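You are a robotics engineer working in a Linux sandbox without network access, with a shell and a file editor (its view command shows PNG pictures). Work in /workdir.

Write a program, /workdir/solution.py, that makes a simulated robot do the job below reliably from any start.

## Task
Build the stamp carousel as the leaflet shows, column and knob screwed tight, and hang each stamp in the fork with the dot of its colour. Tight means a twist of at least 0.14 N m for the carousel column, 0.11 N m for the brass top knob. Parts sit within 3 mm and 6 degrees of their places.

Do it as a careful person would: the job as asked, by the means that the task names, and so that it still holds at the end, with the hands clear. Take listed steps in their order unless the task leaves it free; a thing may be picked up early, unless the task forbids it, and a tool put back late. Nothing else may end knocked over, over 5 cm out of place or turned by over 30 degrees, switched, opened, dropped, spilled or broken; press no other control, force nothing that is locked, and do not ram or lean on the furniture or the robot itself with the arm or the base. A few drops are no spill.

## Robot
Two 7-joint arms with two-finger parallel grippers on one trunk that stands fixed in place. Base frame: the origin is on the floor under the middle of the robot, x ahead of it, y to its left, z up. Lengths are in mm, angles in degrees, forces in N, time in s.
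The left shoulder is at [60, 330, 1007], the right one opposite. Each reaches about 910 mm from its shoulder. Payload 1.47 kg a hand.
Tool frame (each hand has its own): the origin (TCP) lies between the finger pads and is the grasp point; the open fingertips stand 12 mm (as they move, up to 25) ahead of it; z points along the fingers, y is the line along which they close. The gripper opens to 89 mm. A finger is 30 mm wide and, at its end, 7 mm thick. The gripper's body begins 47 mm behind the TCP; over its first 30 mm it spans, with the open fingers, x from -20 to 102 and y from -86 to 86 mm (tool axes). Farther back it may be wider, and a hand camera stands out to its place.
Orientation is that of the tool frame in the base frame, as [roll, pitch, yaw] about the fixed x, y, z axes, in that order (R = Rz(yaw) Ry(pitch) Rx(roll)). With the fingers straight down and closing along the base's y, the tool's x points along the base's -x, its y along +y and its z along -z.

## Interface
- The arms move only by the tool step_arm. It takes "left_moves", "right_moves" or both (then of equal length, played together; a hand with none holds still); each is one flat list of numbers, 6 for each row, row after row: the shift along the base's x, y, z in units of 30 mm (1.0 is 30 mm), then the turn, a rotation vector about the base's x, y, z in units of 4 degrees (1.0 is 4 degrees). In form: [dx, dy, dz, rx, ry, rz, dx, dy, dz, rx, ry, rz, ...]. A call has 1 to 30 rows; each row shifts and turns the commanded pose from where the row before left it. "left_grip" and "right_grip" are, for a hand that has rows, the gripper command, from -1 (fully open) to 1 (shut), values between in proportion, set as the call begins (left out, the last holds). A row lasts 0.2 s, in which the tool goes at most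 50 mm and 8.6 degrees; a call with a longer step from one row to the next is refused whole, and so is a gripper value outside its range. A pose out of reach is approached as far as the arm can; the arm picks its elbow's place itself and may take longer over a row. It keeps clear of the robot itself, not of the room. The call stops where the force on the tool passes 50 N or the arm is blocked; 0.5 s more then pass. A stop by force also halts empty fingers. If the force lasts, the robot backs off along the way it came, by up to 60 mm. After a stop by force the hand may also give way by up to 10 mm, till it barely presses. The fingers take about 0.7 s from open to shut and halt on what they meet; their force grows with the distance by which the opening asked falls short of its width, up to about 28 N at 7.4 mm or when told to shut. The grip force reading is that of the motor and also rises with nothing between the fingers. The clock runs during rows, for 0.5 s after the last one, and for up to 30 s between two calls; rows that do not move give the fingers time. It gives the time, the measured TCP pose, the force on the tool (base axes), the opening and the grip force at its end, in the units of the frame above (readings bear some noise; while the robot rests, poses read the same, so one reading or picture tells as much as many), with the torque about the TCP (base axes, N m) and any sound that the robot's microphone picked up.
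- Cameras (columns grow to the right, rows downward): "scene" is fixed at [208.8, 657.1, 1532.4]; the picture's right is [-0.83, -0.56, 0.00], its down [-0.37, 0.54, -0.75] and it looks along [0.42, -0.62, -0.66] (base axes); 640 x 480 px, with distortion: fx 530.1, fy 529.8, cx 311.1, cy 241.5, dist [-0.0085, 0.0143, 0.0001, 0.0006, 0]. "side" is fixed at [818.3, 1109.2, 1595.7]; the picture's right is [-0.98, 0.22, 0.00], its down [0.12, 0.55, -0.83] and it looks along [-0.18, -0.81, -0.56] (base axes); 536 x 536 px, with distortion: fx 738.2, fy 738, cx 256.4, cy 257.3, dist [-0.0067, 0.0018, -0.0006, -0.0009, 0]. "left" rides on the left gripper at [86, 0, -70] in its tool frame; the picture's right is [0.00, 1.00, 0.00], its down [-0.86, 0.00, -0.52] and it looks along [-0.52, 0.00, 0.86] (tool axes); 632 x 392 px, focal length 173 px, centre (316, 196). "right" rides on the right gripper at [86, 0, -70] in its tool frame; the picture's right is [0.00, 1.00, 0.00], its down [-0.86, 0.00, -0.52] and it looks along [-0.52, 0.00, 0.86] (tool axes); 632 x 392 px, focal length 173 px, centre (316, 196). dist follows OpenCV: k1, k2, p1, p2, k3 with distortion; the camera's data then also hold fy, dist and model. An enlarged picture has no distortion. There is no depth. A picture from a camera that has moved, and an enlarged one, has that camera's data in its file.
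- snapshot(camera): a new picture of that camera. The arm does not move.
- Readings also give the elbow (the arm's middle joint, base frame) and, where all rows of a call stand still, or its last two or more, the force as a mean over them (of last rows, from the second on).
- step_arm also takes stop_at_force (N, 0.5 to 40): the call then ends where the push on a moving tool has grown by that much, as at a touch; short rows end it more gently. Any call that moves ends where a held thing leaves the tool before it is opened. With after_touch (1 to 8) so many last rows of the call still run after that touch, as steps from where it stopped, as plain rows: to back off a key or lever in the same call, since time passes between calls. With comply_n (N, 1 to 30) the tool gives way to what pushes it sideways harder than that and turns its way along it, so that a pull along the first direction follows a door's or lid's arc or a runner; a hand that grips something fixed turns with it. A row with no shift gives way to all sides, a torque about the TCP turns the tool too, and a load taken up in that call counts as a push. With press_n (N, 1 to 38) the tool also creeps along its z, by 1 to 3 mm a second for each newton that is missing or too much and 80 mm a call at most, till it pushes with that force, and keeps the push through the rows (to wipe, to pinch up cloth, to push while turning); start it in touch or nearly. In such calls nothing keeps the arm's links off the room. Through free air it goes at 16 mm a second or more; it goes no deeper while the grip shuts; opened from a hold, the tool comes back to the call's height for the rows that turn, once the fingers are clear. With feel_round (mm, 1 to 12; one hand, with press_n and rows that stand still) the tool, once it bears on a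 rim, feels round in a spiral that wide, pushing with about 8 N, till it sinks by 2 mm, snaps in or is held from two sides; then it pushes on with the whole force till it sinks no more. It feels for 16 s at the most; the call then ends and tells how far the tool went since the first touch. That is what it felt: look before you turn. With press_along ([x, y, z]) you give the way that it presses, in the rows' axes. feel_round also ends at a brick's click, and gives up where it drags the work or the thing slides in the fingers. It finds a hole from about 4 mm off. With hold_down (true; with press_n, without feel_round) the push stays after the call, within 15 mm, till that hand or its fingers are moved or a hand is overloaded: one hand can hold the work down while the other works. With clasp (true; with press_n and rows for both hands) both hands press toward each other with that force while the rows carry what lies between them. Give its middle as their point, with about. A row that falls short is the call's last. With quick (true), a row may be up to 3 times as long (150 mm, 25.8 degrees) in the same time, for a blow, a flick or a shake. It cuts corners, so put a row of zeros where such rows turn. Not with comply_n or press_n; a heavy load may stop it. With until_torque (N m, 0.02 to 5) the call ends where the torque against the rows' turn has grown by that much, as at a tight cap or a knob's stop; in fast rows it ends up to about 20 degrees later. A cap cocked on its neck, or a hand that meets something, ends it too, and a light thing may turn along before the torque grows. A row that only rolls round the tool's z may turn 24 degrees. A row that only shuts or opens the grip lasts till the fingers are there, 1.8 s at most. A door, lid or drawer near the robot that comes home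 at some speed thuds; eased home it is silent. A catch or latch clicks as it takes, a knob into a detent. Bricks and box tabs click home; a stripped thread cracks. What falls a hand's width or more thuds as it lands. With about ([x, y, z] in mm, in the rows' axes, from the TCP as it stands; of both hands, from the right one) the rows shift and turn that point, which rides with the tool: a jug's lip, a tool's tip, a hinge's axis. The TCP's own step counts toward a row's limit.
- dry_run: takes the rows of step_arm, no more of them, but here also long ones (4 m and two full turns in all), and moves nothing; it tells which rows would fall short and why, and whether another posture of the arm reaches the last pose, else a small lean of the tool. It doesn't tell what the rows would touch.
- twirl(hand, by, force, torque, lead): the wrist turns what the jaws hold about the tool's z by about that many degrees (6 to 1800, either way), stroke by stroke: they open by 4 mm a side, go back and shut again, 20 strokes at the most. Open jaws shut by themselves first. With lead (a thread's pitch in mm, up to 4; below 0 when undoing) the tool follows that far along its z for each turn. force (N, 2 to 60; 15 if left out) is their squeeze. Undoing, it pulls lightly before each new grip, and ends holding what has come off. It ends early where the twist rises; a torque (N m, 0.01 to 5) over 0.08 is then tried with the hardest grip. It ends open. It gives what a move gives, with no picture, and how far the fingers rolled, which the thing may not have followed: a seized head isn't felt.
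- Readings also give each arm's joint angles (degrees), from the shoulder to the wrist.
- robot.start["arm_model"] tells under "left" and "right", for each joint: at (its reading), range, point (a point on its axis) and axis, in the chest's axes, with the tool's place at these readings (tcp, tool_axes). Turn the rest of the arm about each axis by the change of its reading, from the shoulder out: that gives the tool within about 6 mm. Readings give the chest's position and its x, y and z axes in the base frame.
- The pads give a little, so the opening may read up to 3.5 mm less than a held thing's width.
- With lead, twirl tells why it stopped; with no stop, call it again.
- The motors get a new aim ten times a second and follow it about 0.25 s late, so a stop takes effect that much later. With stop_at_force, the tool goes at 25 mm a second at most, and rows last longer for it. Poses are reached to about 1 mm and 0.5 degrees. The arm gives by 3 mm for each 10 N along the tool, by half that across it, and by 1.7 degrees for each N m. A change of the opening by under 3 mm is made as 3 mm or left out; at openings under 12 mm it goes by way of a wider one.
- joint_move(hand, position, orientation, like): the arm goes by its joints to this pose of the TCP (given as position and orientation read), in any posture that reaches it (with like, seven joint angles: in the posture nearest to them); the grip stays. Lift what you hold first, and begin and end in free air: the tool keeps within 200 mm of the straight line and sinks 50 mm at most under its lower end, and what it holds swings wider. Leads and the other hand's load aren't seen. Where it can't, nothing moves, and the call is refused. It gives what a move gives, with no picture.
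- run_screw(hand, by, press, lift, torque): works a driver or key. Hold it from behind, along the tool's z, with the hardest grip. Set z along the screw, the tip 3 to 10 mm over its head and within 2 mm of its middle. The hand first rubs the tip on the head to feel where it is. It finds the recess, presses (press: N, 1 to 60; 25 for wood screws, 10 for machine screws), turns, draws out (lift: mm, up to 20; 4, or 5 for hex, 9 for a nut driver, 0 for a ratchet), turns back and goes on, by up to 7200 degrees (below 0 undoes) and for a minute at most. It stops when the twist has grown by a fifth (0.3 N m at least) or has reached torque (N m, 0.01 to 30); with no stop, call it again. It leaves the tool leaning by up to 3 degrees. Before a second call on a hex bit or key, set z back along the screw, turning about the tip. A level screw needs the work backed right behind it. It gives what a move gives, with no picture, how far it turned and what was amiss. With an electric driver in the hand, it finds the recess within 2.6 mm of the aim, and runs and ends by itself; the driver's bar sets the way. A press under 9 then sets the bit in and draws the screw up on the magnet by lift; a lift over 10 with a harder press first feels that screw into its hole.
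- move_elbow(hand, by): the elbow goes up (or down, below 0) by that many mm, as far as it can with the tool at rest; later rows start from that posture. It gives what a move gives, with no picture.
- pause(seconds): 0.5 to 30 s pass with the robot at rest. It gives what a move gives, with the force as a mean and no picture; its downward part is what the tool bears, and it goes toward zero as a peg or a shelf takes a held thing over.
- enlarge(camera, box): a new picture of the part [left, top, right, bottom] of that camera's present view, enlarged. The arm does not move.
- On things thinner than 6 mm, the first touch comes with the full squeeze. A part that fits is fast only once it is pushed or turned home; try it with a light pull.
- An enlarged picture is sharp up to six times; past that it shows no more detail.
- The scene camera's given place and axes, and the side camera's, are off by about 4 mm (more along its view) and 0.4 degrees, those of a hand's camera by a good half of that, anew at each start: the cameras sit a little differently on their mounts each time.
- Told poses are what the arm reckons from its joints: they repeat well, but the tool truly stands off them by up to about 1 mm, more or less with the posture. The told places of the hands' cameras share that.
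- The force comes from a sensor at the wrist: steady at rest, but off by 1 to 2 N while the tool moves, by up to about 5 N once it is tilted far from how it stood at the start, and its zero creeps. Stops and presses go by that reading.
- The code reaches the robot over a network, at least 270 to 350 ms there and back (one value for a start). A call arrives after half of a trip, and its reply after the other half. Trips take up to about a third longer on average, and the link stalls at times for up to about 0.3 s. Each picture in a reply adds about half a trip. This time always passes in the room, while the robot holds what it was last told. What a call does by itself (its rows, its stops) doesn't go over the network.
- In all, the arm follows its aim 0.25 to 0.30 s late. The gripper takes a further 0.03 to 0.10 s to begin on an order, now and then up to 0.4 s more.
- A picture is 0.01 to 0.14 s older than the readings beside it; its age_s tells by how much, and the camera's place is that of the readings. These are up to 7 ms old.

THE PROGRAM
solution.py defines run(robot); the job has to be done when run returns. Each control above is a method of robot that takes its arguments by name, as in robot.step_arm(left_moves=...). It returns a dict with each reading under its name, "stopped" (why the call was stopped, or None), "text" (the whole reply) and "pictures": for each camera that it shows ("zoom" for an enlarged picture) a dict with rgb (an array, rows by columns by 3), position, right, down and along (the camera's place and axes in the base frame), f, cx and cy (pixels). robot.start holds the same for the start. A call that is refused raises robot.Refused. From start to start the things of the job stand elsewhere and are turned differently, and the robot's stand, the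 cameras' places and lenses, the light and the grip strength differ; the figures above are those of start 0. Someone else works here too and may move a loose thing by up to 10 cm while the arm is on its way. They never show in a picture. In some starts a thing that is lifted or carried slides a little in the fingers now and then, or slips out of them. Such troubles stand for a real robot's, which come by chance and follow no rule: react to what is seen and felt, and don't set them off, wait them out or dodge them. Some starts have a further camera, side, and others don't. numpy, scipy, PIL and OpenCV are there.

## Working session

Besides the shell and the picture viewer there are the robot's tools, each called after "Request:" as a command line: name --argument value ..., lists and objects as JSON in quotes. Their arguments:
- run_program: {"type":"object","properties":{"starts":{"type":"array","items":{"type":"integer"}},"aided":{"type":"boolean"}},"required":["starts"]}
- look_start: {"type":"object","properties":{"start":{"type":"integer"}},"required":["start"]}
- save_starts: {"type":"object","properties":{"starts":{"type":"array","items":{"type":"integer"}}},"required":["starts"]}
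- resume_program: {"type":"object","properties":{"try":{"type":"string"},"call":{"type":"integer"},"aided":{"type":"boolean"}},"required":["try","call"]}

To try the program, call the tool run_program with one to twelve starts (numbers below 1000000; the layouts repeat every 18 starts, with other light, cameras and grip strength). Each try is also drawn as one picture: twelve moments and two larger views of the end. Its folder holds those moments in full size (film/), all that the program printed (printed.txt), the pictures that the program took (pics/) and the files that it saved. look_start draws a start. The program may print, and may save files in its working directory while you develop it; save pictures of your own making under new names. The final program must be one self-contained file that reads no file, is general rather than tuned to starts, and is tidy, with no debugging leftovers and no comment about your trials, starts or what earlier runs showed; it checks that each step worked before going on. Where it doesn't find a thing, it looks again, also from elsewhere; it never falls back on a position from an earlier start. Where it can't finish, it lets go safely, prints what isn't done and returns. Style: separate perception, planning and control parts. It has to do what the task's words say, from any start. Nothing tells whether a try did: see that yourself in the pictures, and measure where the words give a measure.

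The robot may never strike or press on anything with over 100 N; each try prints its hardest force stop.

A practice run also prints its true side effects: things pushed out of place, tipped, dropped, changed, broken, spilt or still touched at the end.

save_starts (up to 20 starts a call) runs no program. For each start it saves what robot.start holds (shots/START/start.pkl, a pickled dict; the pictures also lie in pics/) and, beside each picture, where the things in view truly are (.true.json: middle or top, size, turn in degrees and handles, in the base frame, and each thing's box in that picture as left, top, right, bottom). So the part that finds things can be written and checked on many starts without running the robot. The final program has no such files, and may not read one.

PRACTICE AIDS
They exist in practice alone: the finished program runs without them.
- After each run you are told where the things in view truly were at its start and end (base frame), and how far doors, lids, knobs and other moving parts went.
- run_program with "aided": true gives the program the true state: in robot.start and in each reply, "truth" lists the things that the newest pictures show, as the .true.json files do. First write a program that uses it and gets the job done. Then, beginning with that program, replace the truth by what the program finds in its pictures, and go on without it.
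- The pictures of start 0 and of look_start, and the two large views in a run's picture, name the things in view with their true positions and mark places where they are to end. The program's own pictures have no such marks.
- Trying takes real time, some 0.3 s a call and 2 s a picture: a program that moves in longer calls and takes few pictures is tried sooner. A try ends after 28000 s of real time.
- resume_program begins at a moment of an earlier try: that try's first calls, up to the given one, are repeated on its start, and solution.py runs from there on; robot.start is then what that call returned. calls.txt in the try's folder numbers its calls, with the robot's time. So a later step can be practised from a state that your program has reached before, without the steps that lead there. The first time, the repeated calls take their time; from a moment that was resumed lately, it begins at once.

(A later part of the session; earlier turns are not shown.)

```bash
cd /workdir; sed -n 331,600p src/p3_planning.py; cat src/p4_control.py
```

```text
    stages = [0 * UP, (RIMS[part.name][0][0] + 12) * UP]
    return grasp_costs(scene, hand, part, seat, stages, LEANS[:3] if part is scene.wheel else (0,))


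def room(scene, part, spots):
    """For each spot on the table: how far it is from the other things, and from where stamps will hang."""
    gaps = [np.linalg.norm((spots - scene.foot.place)[..., :2], axis=-1) - 105,
            np.linalg.norm((spots - scene.loading_spot())[..., :2], axis=-1) - 10,
            scene.off_leaflet(spots)]
    for other in scene.placed(without=[part, scene.leaflet]):
        gaps += [np.linalg.norm((spots - point)[..., :2], axis=-1) - other.radius
                 for point in carry(other.pose, other.spine)]
    return np.min(gaps, 0)


def detour(spots, places):
    return sum(np.linalg.norm((spots - place)[..., :2], axis=-1) for place in places)


def free_spots(scene, part, *near):
    """(drawback, spot) for the free spots on the table, the best first: safe, and near to these places."""
    spots = grid(620, 22) + (WORK_AREA[0], 0, TABLE)
    spots = spots[scene.inland(spots) > min(part.radius, 30)]
    spots = spots[room(scene, part, spots) > part.radius + 25]
    costs = detour(spots, near) / 50 + 0.7 * drop_risk(scene, part, spots)
    return [(costs[k] - costs.min(), spots[k]) for k in np.argsort(costs)]


class Transfer:
    """One carry: which hand takes the part how, and the pose at which it lets go."""

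    def __init__(self, hand, grasp, target, is_final=False, width=None):
        self.hand, self.grasp, self.target, self.is_final = hand, grasp, target, is_final
        self.width = width      # between the fingers, of a part that lies


def turn_table(first, second):
    """Costs of two works with one grasp, by (lean, spin at the first, turn of the part between)."""
    return np.stack([first + np.roll(second, -k, 1) for k in range(len(SPINS))], -1)


def cheapest(costs, hands):
    """(cost, hand, lean, spin, turn) of the least entry among the hands' turn tables."""
    index = np.unravel_index(np.argmin(costs), costs.shape)
    return costs[index], hands[index[0]], LEANS[index[1]], SPINS[index[2]], SPINS[index[3]]


def plan_transfer(scene, part, turn_costs, bias, keep_off=None):
    """The next carry of a part: to its seat if one grasp does for both ends, else to a spot between.

    turn_costs rates each turn of the part on its seat, bias each (hand, lean, spin). With keep_off,
    the part only has to get away from that thing."""
    hands = list(SHOULDERS)
    takes = [table_costs(scene, hand, part, part.pose) + bias[k] for k, hand in enumerate(hands)]
    best = (np.inf, None)
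    goal = scene.loading_spot() if part in scene.stamps else scene.foot.spot
    spots = free_spots(scene, part, part.spot, goal, goal)
    if keep_off:
        spots = [(cost, spot) for cost, spot in spots if np.linalg.norm(spot - keep_off.spot) > 125 + part.radius]
    else:
        seat = scene.seat(part)
        puts = [seat_costs(scene, hand, part) for hand in hands]
        cost, hand, lean, spin, turn = cheapest(np.array(list(map(turn_table, takes, puts))) + turn_costs, hands)
        best = (cost, Transfer(hand, grasp_frame(part, lean, spin), seat @ frame(yaw=turn), True))
    usable = 0
    for drawback, spot in spots:
        if best[0] < 18 + drawback or usable == 30:
            break
        leaves = [table_costs(scene, hand, part, frame(spot), spare=8.0) for hand in hands]
        costs = np.array(list(map(turn_table, takes, leaves)))
        if not keep_off:
            onward = np.array(list(map(turn_table, puts, leaves))).min((0, 1, 2))
            costs = costs + np.min([np.roll(onward, k) + turn_costs[k] for k in range(len(SPINS))], 0)
        cost, hand, lean, spin, turn = cheapest(costs, hands)
        usable += np.isfinite(cost)
        cost += 14 + drawback
        if cost < best[0]:
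            best = (cost, Transfer(hand, grasp_frame(part, lean, spin), frame(spot, turn)))
    if not np.isfinite(best[0]):
        raise Crowded("no grasp can bring the %s to its place" % part.name)
    return best[1]


def rests(scene, hand, load, width, tilt, spots):
    """Poses, the best first, at which the hand at this tilt can put down its load on one of the first spots."""
    part, grasp = load
    tool = tool_frame((0, 0, 0, 0, tilt))
    bottom = carry(tool @ grasp, part.corners)[:, 2].min()
    drop = max(0.0, bottom + 1 - carry(tool, hand_skin(int(width)))[:, 2].min())
    stance = frame((drop - bottom) * UP - carry(tool @ grasp, part.balance * UP) * (1, 1, 0)) @ tool @ grasp
    turns, found = np.array([frame(yaw=azimuth) @ stance for azimuth in SPINS]), []
    for drawback, spot in spots if drop < 6 else ():
        targets = frame(spot) @ turns
        poses, spines = np.array([tool_pose(target @ inverse(grasp)) for target in targets]), carry(targets, part.spine)
        costs = stage_costs(scene, hand, part, poses, [0 * UP, 60 * UP], 8.0, 10, min(width + 22, 89))
        costs += drawback + 0.5 * drop_risk(scene, part, spines).max(1)
        costs[(room(scene, part, spines).min(1) < part.radius + 15) | (scene.inland(spines).min(1) < 10)] = np.inf
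        found += [(costs[k], targets[k]) for k in np.argsort(costs)[::3] if np.isfinite(costs[k])]
        if len(found) > 40:
            break
    return [target for _, target in sorted(found, key=lambda option: option[0])]


def plan_rest(scene, hand, q, width, load):
    """A pose on the table near the hand at which it can put down its load, upright if possible."""
    can_stand = abs(load[1][1, 2]) < 0.2
    for tilt in [tool_pose(inverse(load[1]))[4]] * int(can_stand) + [q[4]]:
        for target in rests(scene, hand, load, width, tilt, free_spots(scene, load[0], q[:3], q[:3])):
            return target
    raise Trouble("there is no room to put down the " + load[0].name)


def lying_grasps(scene, part, height, turn):
    """(cost, hand, hand pose, width) for each way to take a fallen part at this place on its axis."""
    along = np.degrees(np.arctan2(part.pose[1, 2], part.pose[0, 2])) + turn
    width = part.width if part.is_upside_down else part.breadth(height, heading(along + 90))
    azimuths = SPINS[::2] if part.is_upside_down else (along, along + 180)
    options = np.array(list(itertools.product(azimuths, range(-45, 71, 5), (0, 4, 8), (4, 6, 9))), float)
    azimuth, tilt, aside, depth = options.T
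    poses = np.c_[np.zeros((len(options), 3)), azimuth, tilt]
    held = np.c_[-np.sign(tilt) * aside, 0 * aside, fingertip(width) - depth]
    poses[:, :3] = carry(part.pose, height * UP) - np.einsum("nij,nj->ni", tool_frame(poses)[:, :3, :3], held)
    skin, found = carry(tool_frame(poses), hand_skin(int(width))), []
    for hand in SHOULDERS:
        costs = stage_costs(scene, hand, part, poses, [0 * UP, hover_for(part) * UP], 0, 10, opening_for(part, width))
        costs += aside / 4 + 24 / depth
        costs[skin[..., 2].min(1) < TABLE + part.heights[0] + 1.5] = np.inf
        best = costs.reshape(-1, 9).argmin(1) + np.arange(0, len(costs), 9)
        found += [(costs[k], hand, poses[k], width) for k in best if np.isfinite(costs[k])]
    return found


def lying_transfers(scene, part, hand, q, width, tilt, spots):
    """The carries in which the hand takes a fallen part at this pose and puts it down at this tilt."""
    load = part, inverse(tool_frame(q)) @ part.pose
    for target in rests(scene, hand, load, width, tilt, spots):
        if has_route(scene, hand, raised(q, 40), raised(holding_pose(part, target, load[1]), 30), width, load):
            yield Transfer(hand, load[1], target, width=width)


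def plan_tipping(scene, part, doubt):
    """A carry in which the hand tips a fallen part upright, or onto its side if it is upside down; or None."""
    options, spots = [], free_spots(scene, part, part.place, part.place)
    for cost, hand, q, width in lying_grasps(scene, part, part.balance, 0):
        way = np.sign(heading(q[3]) @ part.pose[:3, 2])
        tilts = q[4] + np.array((-70, 70) if part.is_upside_down else [way * lean_of(part.pose)])
        options += [(cost + (tilt / 10) ** 2 + doubt(), hand, q, width, tilt) for tilt in tilts if -50 < tilt < 76]
    for _, *option in sorted(options, key=lambda option: option[0])[:8]:
        for plan in lying_transfers(scene, part, *option, spots):
            return plan
    return None


def plan_righting(scene, part, doubt):
    """The next carry of a fallen part: tipping it up, or else laying it where that can be done."""
    plan = plan_tipping(scene, part, doubt)
    if plan:
        return plan
    spots = [(drawback + 8 * ramp(room(scene, part, spot), 130, 50), spot)
             for drawback, spot in free_spots(scene, part, part.place)[::2]]
    spots.sort(key=lambda option: option[0])
    holds = [(part.balance, 0)] + ([] if part.is_upside_down else part.other_holds)
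    options = [(cost + 6 * rank + doubt(), *option) for rank, hold in enumerate(holds)
               for cost, *option in lying_grasps(scene, part, *hold)]
    for _, hand, q, width in sorted(options, key=lambda option: option[0])[:5]:
        for plan in itertools.islice(lying_transfers(scene, part, hand, q, width, q[4], spots), 16):
            fallen, part.pose = part.pose, plan.target
            onward, part.pose = plan_tipping(scene, part, doubt), fallen
            if onward:
                return plan
    raise Crowded("the fallen %s can't be stood up" % part.name)


def plan_retake(scene, part, doubt):
    """The hand and the grasp for a part that is on the carousel, but not as it should be."""
    hands, turn = list(SHOULDERS), yaw_of(scene.seat(part)) - yaw_of(part.pose)
    costs = np.array([seat_costs(scene, hand, part) for hand in hands])
    if part in scene.stamps:
        costs = costs + np.roll(costs, -int(round(turn / 15)), 2)
    cost, hand, lean, spin, _ = cheapest((costs + doubt(costs.shape))[..., None], hands)
    if not np.isfinite(cost):
        raise Crowded("no hand can get at the " + part.name)
    return hand, grasp_frame(part, lean, spin) @ frame(yaw=-turn)


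def plan_loading_side(scene):
    """The side of the carousel on which stamps are best hung: near them, in easy reach, off the table's edges."""
    bare, stamps = Scene(), [stamp for stamp in scene.stamps if stamp.pose is not None]
    bare.leaflet.pose, bare.wheel.pose, bare.table_rim = scene.leaflet.pose, scene.seat(scene.wheel), scene.table_rim
    takes = [np.mean([min(table_costs(bare, hand, stamp, stamp.pose).min(), 20) for stamp in stamps] or 0)
             for hand in SHOULDERS]
    costs = []
    for direction in SPINS:
        bare.forks[COLOURS[0]] = direction
        entry = scene.foot.spot + (ENTRY_RING + 15) * heading(direction)
        puts = [seat_costs(bare, hand, bare.stamps[0]).min() for hand in SHOULDERS]
        way = np.mean([np.linalg.norm(stamp.spot - entry) for stamp in stamps] or 0)
        costs.append(min(np.add(takes, puts)) + drop_risk(scene, bare.stamps[0], entry, 90.0) + way / 25)
    return SPINS[np.argmin(costs)]


def swung(scene, q, turn):
    """The hand's poses on an arc about the wheel's axis."""
    axis, turns = scene.wheel.place, np.linspace(0, turn, int(abs(turn) / 4) + 2)
    return np.array([np.r_[carry(frame(axis, each), q[:3] - axis), q[3] + each, q[4]] for each in turns])


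def plan_wheel_turn(scene, hand, q, stamp):
    """By how much to turn the wheel with the stamp held in its fork, so that an empty one faces the loading side."""
    waiting = [other for other in scene.stamps if other is not stamp and not other.mounted]
    options = [(0.0, 0.0)] if not waiting else []
    for turn in np.arange(-90.0, 91.0, 5.0) if waiting else ():
        arc = swung(scene, unwound(hand, q), turn)
        poses = np.array([*arc, raised(arc[-1], -ENTRY_LIFT), raised(arc[-1], 30)])
        posture, mounted = Posture(hand, poses), [part for part in scene.placed() if part.mounted]
        is_free = posture.reachable.all() and clearance(scene, hand, poses, opening_for(stamp), without=mounted).min() > 8
        if is_free or turn == 0:
            miss = min(scene.off_loading_side(other, turn) + 30 * other.is_lost for other in waiting)
            options.append((miss / 5 + abs(turn) / 20 + posture.strain[-1], turn))
    return min(options)[1]


def plan_upright(scene, part, hand_now):
    """The hand, and its upright pose on the part's axis, from which it can turn the part both ways."""
    options = []
    for hand in SHOULDERS:
        q = tool_pose(part.pose @ inverse(grasp_frame(part, 0, 0)))
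        q[3:] = bearing(hand, q), 0.0
        poses = np.array([q + (0, 0, 0, turn, 0) for turn in range(-135, 136, 45)])
        cost = stage_costs(scene, hand, part, poses, [0 * UP]).max()
        options.append((cost + 5 * (hand != hand_now), hand, q))
    cost, hand, q = min(options, key=lambda option: option[0])
    if not np.isfinite(cost):
        raise Trouble("no hand can stand upright over the " + part.name)
    return hand, q


class PegSearch:
    """Where a peg may stand from its measured place, given the spots at which the part has caught.

    The gaps tell for each rim, from the top down, how near the part must be to pass it."""

    def __init__(self, gaps):
        self.gaps, self.spots = gaps, grid(3.5, 0.125)
        distance = np.linalg.norm(self.spots, axis=1)
        self.belief = np.exp(-(distance / 0.6) ** 2 / 2) + 0.06 * np.exp(-(distance / 1.4) ** 2 / 2)

    def best_offset(self):
        side = int(np.sqrt(len(self.spots)))
        chance = cv2.GaussianBlur(self.belief.reshape(side, side), (0, 0), 0.7 * self.gaps[-1] / 0.125)
        return self.spots[chance.argmax()]

    def note_catch(self, offset, rim):
        distance = np.linalg.norm((self.spots - offset)[:, :2], axis=1)
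        passes = [0.02 + 0.93 * ramp(distance, 1.25 * gap + 0.1, 0.75 * gap - 0.1) for gap in self.gaps]
        self.belief *= np.prod(passes[:rim] + [1 - passes[rim]], 0)
        self.belief /= self.belief.max()

# ======================================================================================
# Control: one arm's moves, grips and pictures
# ======================================================================================

STILL = [0.0] * 6
SIDE_STIFFNESS = 6.7            # N for each mm that the arm gives across the tool


class Arm:
    def __init__(self, robot, hand, readings):
        self.robot, self.hand, self.readings = robot, hand, readings
        self.camera = Camera()
        self.load = None        # (part, its frame in the tool's) while something is held
        self.grip_width = 0.0   # the opening with which it is held
        self.aim = self.tool    # the commanded pose, from which the rows count
        model = robot.start["arm_model"][hand]
        self.roll_sense = np.sign(np.dot(model["axis"][6], model["tool_axes"][2]))

    def call(self, control, **arguments):
        try:
            reply = getattr(self.robot, control)(**arguments)
        except self.robot.Refused as refusal:
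            raise Trouble("%s was refused: %s" % (control, refusal))
        self.readings.update(reply)
        return reply

    def reading(self, name):
        return np.array(self.readings[self.hand + "_" + name], float)

    @property
    def opening(self):
        return float(self.reading("width"))

    @property
    def tool(self):
        roll, pitch, yaw = self.reading("orientation")
        return frame(self.reading("position"), yaw, pitch, roll)

    @property
    def q(self):
        """The hand's commanded pose, with the azimuth on the turn that the wrist's last joint is on."""
        q = tool_pose(self.aim)
        guess = bearing(self.hand, q) - self.roll_sense * self.reading("joint angles")[6]
        q[3] = guess + wrap(q[3] - guess)
        return q

    @property
    def view(self):
        return View(self.camera, self.tool, self.opening, self.load)

    def twist(self):
        """The torque on the tool about its own z."""
        return float(self.reading("wrist_torque") @ self.tool[:3, 2])

    def play(self, poses, rests=2, **options):
        """Go through the poses, one a row. Returns why the move was stopped, or None."""
        tools = np.concatenate([self.aim[None], tool_frame(poses)])
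        turns = Rotation.from_matrix(tools[1:, :3, :3] @ tools[:-1, :3, :3].transpose(0, 2, 1))
        rows = np.c_[np.diff(tools[:, :3, 3], axis=0) / 30, turns.as_rotvec(degrees=True) / 4].tolist()
        rows += [STILL] * rests
        for first in range(0, len(rows), 30):
            moves = {self.hand + "_moves": [value for row in rows[first:first + 30] for value in row]}
            stopped = self.call("step_arm", **moves, **options)["stopped"]
            if stopped:
                break
        # Single readings scatter more than the arm strays, so they correct the aim only in part.
        error = inverse(tools[-1]) @ self.tool
        error = np.r_[error[:3, 3], Rotation.from_matrix(error[:3, :3]).as_rotvec(degrees=True)]
        is_astray = stopped or np.linalg.norm(error[:3]) > 3 or np.linalg.norm(error[3:]) > 2
        share = 0.3 + 0.7 * ramp(np.linalg.norm(error[:3]), 0.6, 1.2) if rests == 2 else 0.0
        self.aim = self.tool if is_astray else tools[-1] @ nudge(error * share)
        self.check_load()
        return stopped

    def check_load(self):
        """Fingers that have closed further have lost the part, or hold a thinner piece of it higher up."""
        if not self.load or self.opening > self.grip_width - 5:
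            return
        (part, grasp), self.grip_width = self.load, self.opening
        if self.opening > 3 and lean_of(self.tool @ grasp) < 30:
            self.load = part, grasp @ frame(-part.sinkage(self.opening) * UP)
            raise Trouble("the %s slid far in the fingers" % part.name)
        below = on_table(carry(self.tool @ grasp, part.balance * UP))
        self.load, part.pose, part.is_lost = None, frame(below, yaw_of(self.tool @ grasp)), True
        raise Trouble("the %s slipped out of the fingers" % part.name)

    def follow(self, route, stride=36.0):
        """Go along a route in free air, starting and ending softly."""
        walked = measure(route, stride, 7.0)
        count = int(np.ceil(walked[-1] + 1.5))
        pace = np.minimum(np.minimum(np.arange(1, count + 1), np.arange(count, 0, -1)) / 2.3, 1)
        stopped = self.play(resample(route, walked, walked[-1] * np.cumsum(pace) / pace.sum()))
        if stopped or np.linalg.norm(self.q[:3] - route[-1][:3]) > 6 or abs(wrap(self.q[3] - route[-1][3])) > 4:
            raise Trouble("the %s hand did not get there (%s)" % (self.hand, stopped))

    def line(self, goal, stride):
        start = self.q
        goal = np.r_[goal[:3], start[3] + wrap(goal[3] - start[3]), goal[4]]
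        return np.linspace(start, goal, int(measure(np.array([start, goal]), stride, 5.0)[-1]) + 2)

    def move(self, goal, stride=20.0):
        self.follow(self.line(goal, stride), stride)

    def rise(self, height, stride=20.0):
        self.move(within_reach(self.hand, [raised(self.q, height)])[0], stride)

    def feel(self, goal, force=3.0, stride=1.0):
        """Move in a straight line until something is touched. Returns whether it was."""
        line = self.line(goal, stride)
        if not self.play(line[1:], rests=1, stop_at_force=force):
            return False
        way = unit(line[-1, :3] - line[0, :3])
        self.aim = tool_frame(shifted(np.r_[line[0, :3], line[-1, 3:]], way * (way @ (self.q[:3] - line[0, :3]))))
        return True

    def sink(self, height, free_force):
        """Lower the hand to this height, or as far as it goes, giving way to what pushes it sideways."""
        for _ in range(5):
            if not self.feel(np.r_[self.q[:2], height - 2.5, self.q[3:]], 3.0, 1.2) or self.q[2] < height + 1.5:
                return
            push = (self.reading("force") - free_force) * (1, 1, 0)
            self.play([shifted(self.q, push / SIDE_STIFFNESS)])

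    def set_fingers(self, opening):
        command = float(np.clip(1 - 2 * opening / 89, -1, 1))
        self.call("step_arm", **{self.hand + "_moves": STILL, self.hand + "_grip": command})

    def open(self, opening):
        self.load = None
        if abs(self.opening - opening) > 3:
            self.set_fingers(opening)

    def twirl(self, **arguments):
        reply = self.call("twirl", hand=self.hand, **arguments)
        self.aim = self.tool
        return reply

    @property
    def is_tangled(self):
        return np.abs(self.reading("joint angles")[[0, 2, 4]]).max() > 85

    def untangle(self, q):
        """Go to this pose with the arm's joints near the middle of their ranges; the way must be free air."""
        joints = self.reading("joint angles")
        easy = joints * (0, 0, 0, 1, 0, 1, 0)
        easy[0] = bearing(self.hand, q)
        if np.abs(joints - easy)[[0, 2, 4]].max() > 40:
            angles = Rotation.from_matrix(tool_frame(q)[:3, :3]).as_euler("xyz", degrees=True)
            self.call("joint_move", hand=self.hand, position=[float(x) for x in q[:3]],
                      orientation=angles.tolist(), like=easy.tolist())
            self.aim = self.tool

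    def picture(self, points=None, box=None):
        """A picture enlarged on these points or on a box of the camera's view, else the whole view."""
        if points is not None:
            pixels = self.view.project(points)
            low, high = np.clip(pixels.min(0) - 6, 0, PICTURE), np.clip(pixels.max(0) + 6, 0, PICTURE)
            half = np.array(PICTURE) / 2 * max(((high - low) / PICTURE).max(), 1 / 6)
            middle = np.clip((low + high) / 2, half, PICTURE - half)
            box = np.r_[middle - half, middle + half].round()
        if box is None:
            data = self.call("snapshot", camera=self.hand)["pictures"][self.hand]
        else:
            data = self.call("enlarge", camera=self.hand, box=[int(edge) for edge in box])["pictures"]["zoom"]
        self.check_load()
        return Picture(self.camera, data, self.opening, self.load)
```

```bash
cd /workdir; sed -n 1,330p src/p5_job.py
```

```text
# ======================================================================================
# The job
# ======================================================================================

SURVEY = {"right": [(470, -60, 1120, 0, 35), (450, -330, 1120, 0, 35)],
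          "left": [(450, 330, 1120, 0, 35), (470, 60, 1120, 0, 35)]}
SECOND_SURVEY = {"right": [(560, -230, 1120, 0, 35), (370, -130, 1120, 0, 35), (400, -470, 1120, 0, 35)],
                 "left": [(400, 470, 1120, 0, 35), (370, 130, 1120, 0, 35), (560, 230, 1120, 0, 35)]}
SURVEY_BOX = (96, 0, 536, 273)
PARKED = {"left": (400, 500, 1130, 25, 0), "right": (400, -500, 1130, -25, 0)}
# For calibrating: the hand's turn and tilt, the distance, and where in the picture the foot shall lie.
FOOT_VIEWS = ((0, 30, 270, (-14, 20)), (0, 30, 370, (-26, -20)), (-110, 0, 270, None), (-60, 0, 235, None),
              (0, 0, 270, (0, 0)), (60, 0, 235, (0, 0)), (110, 0, 270, None))
FORK_SPARE, FORK_PLAY = 3.0, 1.2   # how far from its seat the fork's end is felt for, and how far the end is from it
# The thread's lead, how high over its seat the part stands when put on, and the twist that counts as tight.
THREADS = {"column": (1.25, 5.5, 0.14), "knob": (1.0, 6.0, 0.11)}


def extent(part, pose, margin=0.0):
    """Points that span a part at this pose, for framing a picture."""
    corners = carry(pose, np.concatenate([solid.corners for solid in part.marks]))
    return np.concatenate([corners + margin * heading(angle) for angle in (0, 90, 180, 270)])


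class Job:
    def __init__(self, robot):
        readings = dict(robot.start)
        self.arms = {hand: Arm(robot, hand, readings) for hand in SHOULDERS}
        self.arm = None
        self.scene = Scene()
        self.uncalibrated = list(SHOULDERS)
        self.chance = np.random.default_rng(0)
        self.unhung = list(self.scene.stamps)
        self.shaken = set()     # the stamps not seen from the side since the wheel was last turned
        self.is_troubled = False
        self.failures = 0       # in the step at hand; plans are varied the more, the more there were

    # ---- getting about ----

    def travel(self, goal):
        arm = self.arm
        plan, stride = (plan_low_route, 18.0) if arm.load else (plan_route, 36.0)
        arm.follow(plan(self.scene, arm.hand, arm.q, np.asarray(goal, float), arm.opening, arm.load), stride)

    def park(self):
        arm = self.arm
        if arm:
            try:
                self.travel(PARKED[arm.hand])
            except Trouble:
                if not arm.is_tangled or arm.q[2] < 1080:
                    raise
            arm.untangle(PARKED[arm.hand])
            self.arm = None

    def use(self, hand):
        """One arm works at a time; the other waits at its side."""
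        if self.arm is not self.arms[hand] or self.arm.is_tangled:
            self.park()
            self.arm = self.arms[hand]
        return self.arm

    def nearest_arm(self, part):
        """The arm at work if it is near enough to look at the part, else the one that is nearer."""
        spans = {hand: max(np.linalg.norm(part.place - SHOULDERS[hand]), 700) for hand in SHOULDERS}
        return self.use(min(self.this_arm_first(spans), key=spans.get))

    def this_arm_first(self, hands):
        return sorted(hands, key=lambda hand: self.arms[hand] is not self.arm)

    # ---- finding and measuring ----

    def survey(self, poses):
        pictures = []
        for hand in self.this_arm_first(poses):
            arm = self.use(hand)
            for q in poses[hand]:
                self.travel(q)
                pictures.append(arm.picture(box=SURVEY_BOX))
            if hand in self.uncalibrated:
                learn_table_tint(pictures[-len(poses[hand]):])
        return pictures

    def get_ready(self):
        """Find the leaflet and the foot, and on the foot how each hand's camera sits on its mount."""
        scene = self.scene
        for hand in self.this_arm_first(SHOULDERS):
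            self.use(hand).rise(1130 - self.arm.q[2])
        pictures = self.survey(SECOND_SURVEY if self.failures % 2 else SURVEY)
        scene.leaflet.pose = scene.foot.pose = None
        scene.leaflet.pose = find_leaflet(scene, pictures)
        scene.foot.pose = find_foot_roughly(scene, pictures)
        if scene.leaflet.pose is None or scene.foot.pose is None:
            raise Trouble("the leaflet or the foot was not found")
        for hand in self.this_arm_first(self.uncalibrated):
            self.calibrate(hand)

    def calibrate(self, hand):
        arm, scene, pictures = self.use(hand), self.scene, []
        for turn, tilt, distance, sight in FOOT_VIEWS:
            wish = (0, 0, 0, bearing(hand, scene.foot.place) + turn, tilt)
            self.travel(plan_viewpoint(scene, hand, arm.view, scene.foot, wish, distance, (tilt,), sight))
            pictures.append(arm.picture(extent(scene.foot, scene.foot.pose, 14)))
        if not calibrate_camera(scene, pictures):
            raise Trouble("the %s camera's views of the foot don't agree" % hand)
        self.uncalibrated.remove(hand)

    def take_stock(self):
        """Find all the parts, before any hand goes low."""
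        scene, pictures = self.scene, []
        for poses in (SURVEY, SECOND_SURVEY):
            missing = [part for part in scene.parts if part.pose is None]
            pictures += self.survey(poses) if missing else []
            for part in missing:
                self.look_for(part, pictures, WORK_AREA)
        if scene.column.pose is None:
            self.find(scene.column)
        scene.note_table()

    def look_for(self, part, pictures, area, stances=(UPRIGHT,), least=None):
        """Look for a part in an area of the table, and note what is seen of it."""
        found = [find_resting(self.scene, part, pictures, area, stance) for stance in stances]
        score, pose = max(found, key=lambda option: option[0] + 0.08 * (option is found[0]))
        if score < (least or part.least_clarity):
            return False
        self.note(part, pose, pictures)
        return True

    def note(self, part, pose, pictures):
        """Take over a new pose, keeping track of the label's side and the forks' colours."""
        scene, before = self.scene, part.pose
        if part in scene.stamps and lean_of(pose) > 30:
            part.label = 0.0
        elif part in scene.stamps:
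            if before is not None and abs(wrap(yaw_of(pose) - yaw_of(before))) > 90:
                pose = pose @ frame(yaw=180)
            if before is None or part.is_lost or part.mismatch(pose) > 16:
                part.label = 0.0
            part.label += label_evidence(scene, part, pictures, pose)
            if part.label < 0:
                pose, part.label = pose @ frame(yaw=180), -part.label
        if part is scene.wheel:
            pose = read_dots(scene, pictures, pose)
        if before is not None and (part.mounted or part is scene.foot):
            for other in scene.placed():
                if other in scene.stamps and other.mounted:
                    other.pose = pose @ inverse(before) @ other.pose
                elif other is not part and (other.mounted or other is scene.foot):
                    other.pose = frame(pose[:3, 3] - before[:3, 3]) @ other.pose
        part.pose, part.is_lost = pose, False

    def look_at(self, part, distance, margin, wish, sides=()):
        """A picture of a part from over it or from one of these sides, with the hand turned about as wished."""
        arm, tilts = self.arm, (0, 15, 30, 45) if sides else (0, 15, 30)
        self.travel(plan_viewpoint(self.scene, arm.hand, arm.view, part, wish, distance, tilts, sides=sides))
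        return arm.picture(extent(part, part.pose, margin))

    def look_twice(self, part, distance, margin, slope=None):
        """Two pictures of a part with the hand turned either way: from over it, or at a slope from two sides."""
        arm, pictures = self.nearest_arm(part), []
        arm.open(89)
        toward = bearing(arm.hand, part.place) + self.chance.uniform(-12, 12)
        for way in (-1, 1) if arm.q[3] < toward else (1, -1):
            sides = [slant(toward + 115 * way, slope)] if slope else ()
            pictures.append(self.look_at(part, distance, margin, (0, 0, 0, toward + 40 * way, 15), sides))
        return pictures

    def look_at_side(self, stamp, faces):
        """A picture of one of these long faces of a stamp's block: -1 for that with the label, 1 for the other."""
        arm, swing = self.nearest_arm(stamp), self.chance.uniform(-20, 20)
        sides = [slant(yaw_of(stamp.pose) + 90 * face + swing, 48) for face in faces]
        return self.look_at(stamp, 190 if stamp.mounted else 240, 20, (0, 0, 0, bearing(arm.hand, stamp.place), 20), sides)

    def look_round(self, part, radius):
        """Look for a part, standing or fallen, within a radius of where it is believed to be."""
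        part.is_lost = True
        pictures = self.look_twice(part, 200 + radius, radius + part.height / 2, 66)
        return self.look_for(part, pictures, around(part.spot, radius), self.scene.stances(part))

    def find(self, part):
        """Look for a part round where it was, then all over the table."""
        pictures = []
        if part.pose is not None and self.look_round(part, 130):
            return
        for poses in (SURVEY, SECOND_SURVEY):
            part.is_lost = True
            pictures += self.survey(poses)
            if self.look_for(part, pictures, WORK_AREA, self.scene.stances(part), 0.35) and self.look_round(part, 30):
                return
        part.is_lost = True
        raise Trouble("the %s was not found" % part.name)

    def read_label(self, stamp):
        """Look at a stamp's long faces until it is clear which one bears the label."""
        for faces in ((-1, 1), (-1,), (1,)):
            if stamp.label <= 0.6 and not stamp.is_fallen:
                if not self.look_for(stamp, [self.look_at_side(stamp, faces)], around(stamp.place, 15)):
                    self.find(stamp)

    def gone_things(self, but):
        """The loose things that are in plain view and not where they were."""
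        scene, picture = self.scene, self.arm.picture()
        return [part for part in scene.placed(without=[scene.leaflet, *but])
                if not part.mounted and not part.is_lost and has_gone(scene, part, picture)]

    def measure_load(self, finder=find_in_fingers, margin=12):
        """See how the part sits in the fingers now."""
        arm = self.arm
        part, grasp = arm.load
        score, grasp = finder(self.scene, arm.picture(extent(part, arm.tool @ grasp, margin)))
        if score > 0.25:
            arm.load = (part, grasp)

    def measure_carousel(self, wish):
        """Measure the topmost piece of the carousel from close by; the rest goes along with it."""
        scene = self.scene
        base = scene.wheel if scene.wheel.mounted else scene.column if scene.column.mounted else scene.foot
        distance = {scene.foot: 190, scene.column: 210, scene.wheel: 150}[base]
        pictures = [self.look_at(base, distance, 12, wish + (0, 0, 0, turn, 0)) for turn in (40, -40)]
        self.note_carousel(base, pictures)

    def note_carousel(self, base, pictures):
        yaws = range(-28, 29, 4) if base is self.scene.wheel else (0,)
        score, pose = find_near(self.scene, base, pictures, base.pose, 7, yaws)
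        if score < base.least_clarity:
            self.scene.foot.is_lost = True
            raise Trouble("the %s is not where it was" % base.name)
        self.note(base, pose, pictures)

    def feel_top(self, part):
        """How high over its seat the column, the wheel or the knob is felt to be; None if it isn't there."""
        scene, believed = self.scene, part.pose
        highest = RIMS[part.name][0][0] if part.is_lost else 0.0
        part.pose = scene.seat(part) @ frame(highest * UP)
        try:
            hand, q = plan_upright(scene, part, self.arm.hand if self.arm else None)
            arm, q[2] = self.use(hand), scene.seat(part)[2, 3] + part.height + FINGERTIP
            self.travel(within_reach(hand, [raised(q, highest + 14)])[0])
            arm.open(15 if part is scene.wheel else 0)
            arm.move(raised(q, highest + 10))
            is_there = arm.feel(raised(q, -5), 2.5)
            height = arm.q[2] - q[2] if is_there else None
            arm.rise(20)
        finally:
            part.pose = believed
        return height

    def review(self, latest):
        """Look at the carousel from above and note the stamps that don't hang as they should. The latest
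        is seen from the side too, and on a full wheel all are, since they may creep round while it turns."""
        scene = self.scene
        pictures = self.look_twice(scene.wheel, 190, 45)
        self.note_carousel(scene.wheel, pictures)
        for stamp in scene.stamps:
            if stamp.mounted or stamp.is_lost:
                seat = scene.seat(stamp)
                if stamp.mounted:
                    seat = frame(seat[:3, 3], yaw_of(stamp.pose))
                below = frame(on_table(seat[:3, 3])) if stamp.mounted else stamp.pose
                stamp.mounted, stamp.is_lost = True, True
                score, pose = find_near(scene, stamp, pictures, seat, 19)
                stamp.mounted, stamp.is_lost = score > 0.35, score <= 0.35
                stamp.pose = frame(pose[:3, 3], yaw_of(seat)) if stamp.mounted else below
        due = {latest} | (self.shaken if all(stamp.mounted for stamp in scene.stamps) else set())
        for stamp in sorted(due, key=lambda stamp: (scene.forks[stamp.paint] - scene.forks[latest.paint]) % 360):
            if stamp.mounted:
                picture = self.look_at_side(stamp, (-1 if scene.misturn(stamp) < 90 else 1,))
                stamp.pose = find_hanging(scene, stamp, picture, 90 if stamp is latest else 15)
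                self.shaken.discard(stamp)
        self.unhung = [stamp for stamp in scene.stamps if not scene.hangs_right(stamp)]

    # ---- taking and putting ----

    def grip(self, part, grasp, width):
        """From over the part, go down and shut the fingers on it where it is this wide."""
        arm, opening = self.arm, self.arm.opening
        goal, middle = holding_pose(part, part.pose, grasp), inverse(grasp)[:3, 3]
        arm.move(raised(goal, hover_for(part) - 20))
        is_touched = arm.feel(goal, 4.0, 4.0)
        if is_touched and arm.q[2] > goal[2] + 5:
            mishap = "the fingers met something on the way to the " + part.name
        else:
            arm.play([raised(arm.q, 1.5) if is_touched else goal])
            grasp = inverse(arm.tool) @ part.pose
            arm.set_fingers(0)
            mishap = abs(arm.opening - width) > 3.5 and "the grip on the %s failed" % part.name
        if mishap:
            arm.open(opening)
            arm.move(raised(goal, hover_for(part)))
            part.is_lost = not part.mounted
            raise Trouble(mishap)
        arm.load, arm.grip_width = (part, frame((0, -carry(grasp, middle)[1], 0)) @ grasp), arm.opening
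        part.pose, part.mounted = None, False

    def pick(self, part, plan, checked):
        """Take the part. Returns False, with the hand empty, if things stand otherwise than planned."""
        arm, planned = self.use(plan.hand), part.pose
        arm.open(opening_for(part, plan.width))
        self.travel(raised(holding_pose(part, planned, plan.grasp), hover_for(part)))
        moved = self.gone_things(but=[part, *checked])
        if not self.look_for(part, [arm.picture(extent(part, planned, 14))], around(part.spot, 12), [part.stance()]):
            moved.append(part)
        for other in moved:
            checked.add(other)
            self.find(other)
        if moved or part.mismatch(planned) > 6:
            return False
        self.grip(part, plan.grasp, plan.width or part.width)
        arm.rise(CARRY_HEIGHTS[0], 10.0)
        self.measure_load()
        return True

    def release(self):
        """Open the fingers, note where the part stays, and rise clear of it."""
        arm = self.arm
        part, grasp = arm.load
        part.pose = arm.tool @ grasp
        arm.open(min(arm.opening + 22, 89))
        lowest = carry(arm.tool, hand_skin(int(arm.opening)))[:, 2].min()
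        arm.rise(carry(part.pose, part.corners)[:, 2].max() - lowest + 18)

    def set_down(self, target):
        """Lower the held part at the target until the table bears it, and let go."""
        arm = self.arm
        part = arm.load[0]
        self.travel(raised(holding_pose(part, target, arm.load[1]), CARRY_HEIGHTS[0]))
        self.measure_load()
        goal = holding_pose(part, target, arm.load[1])
```

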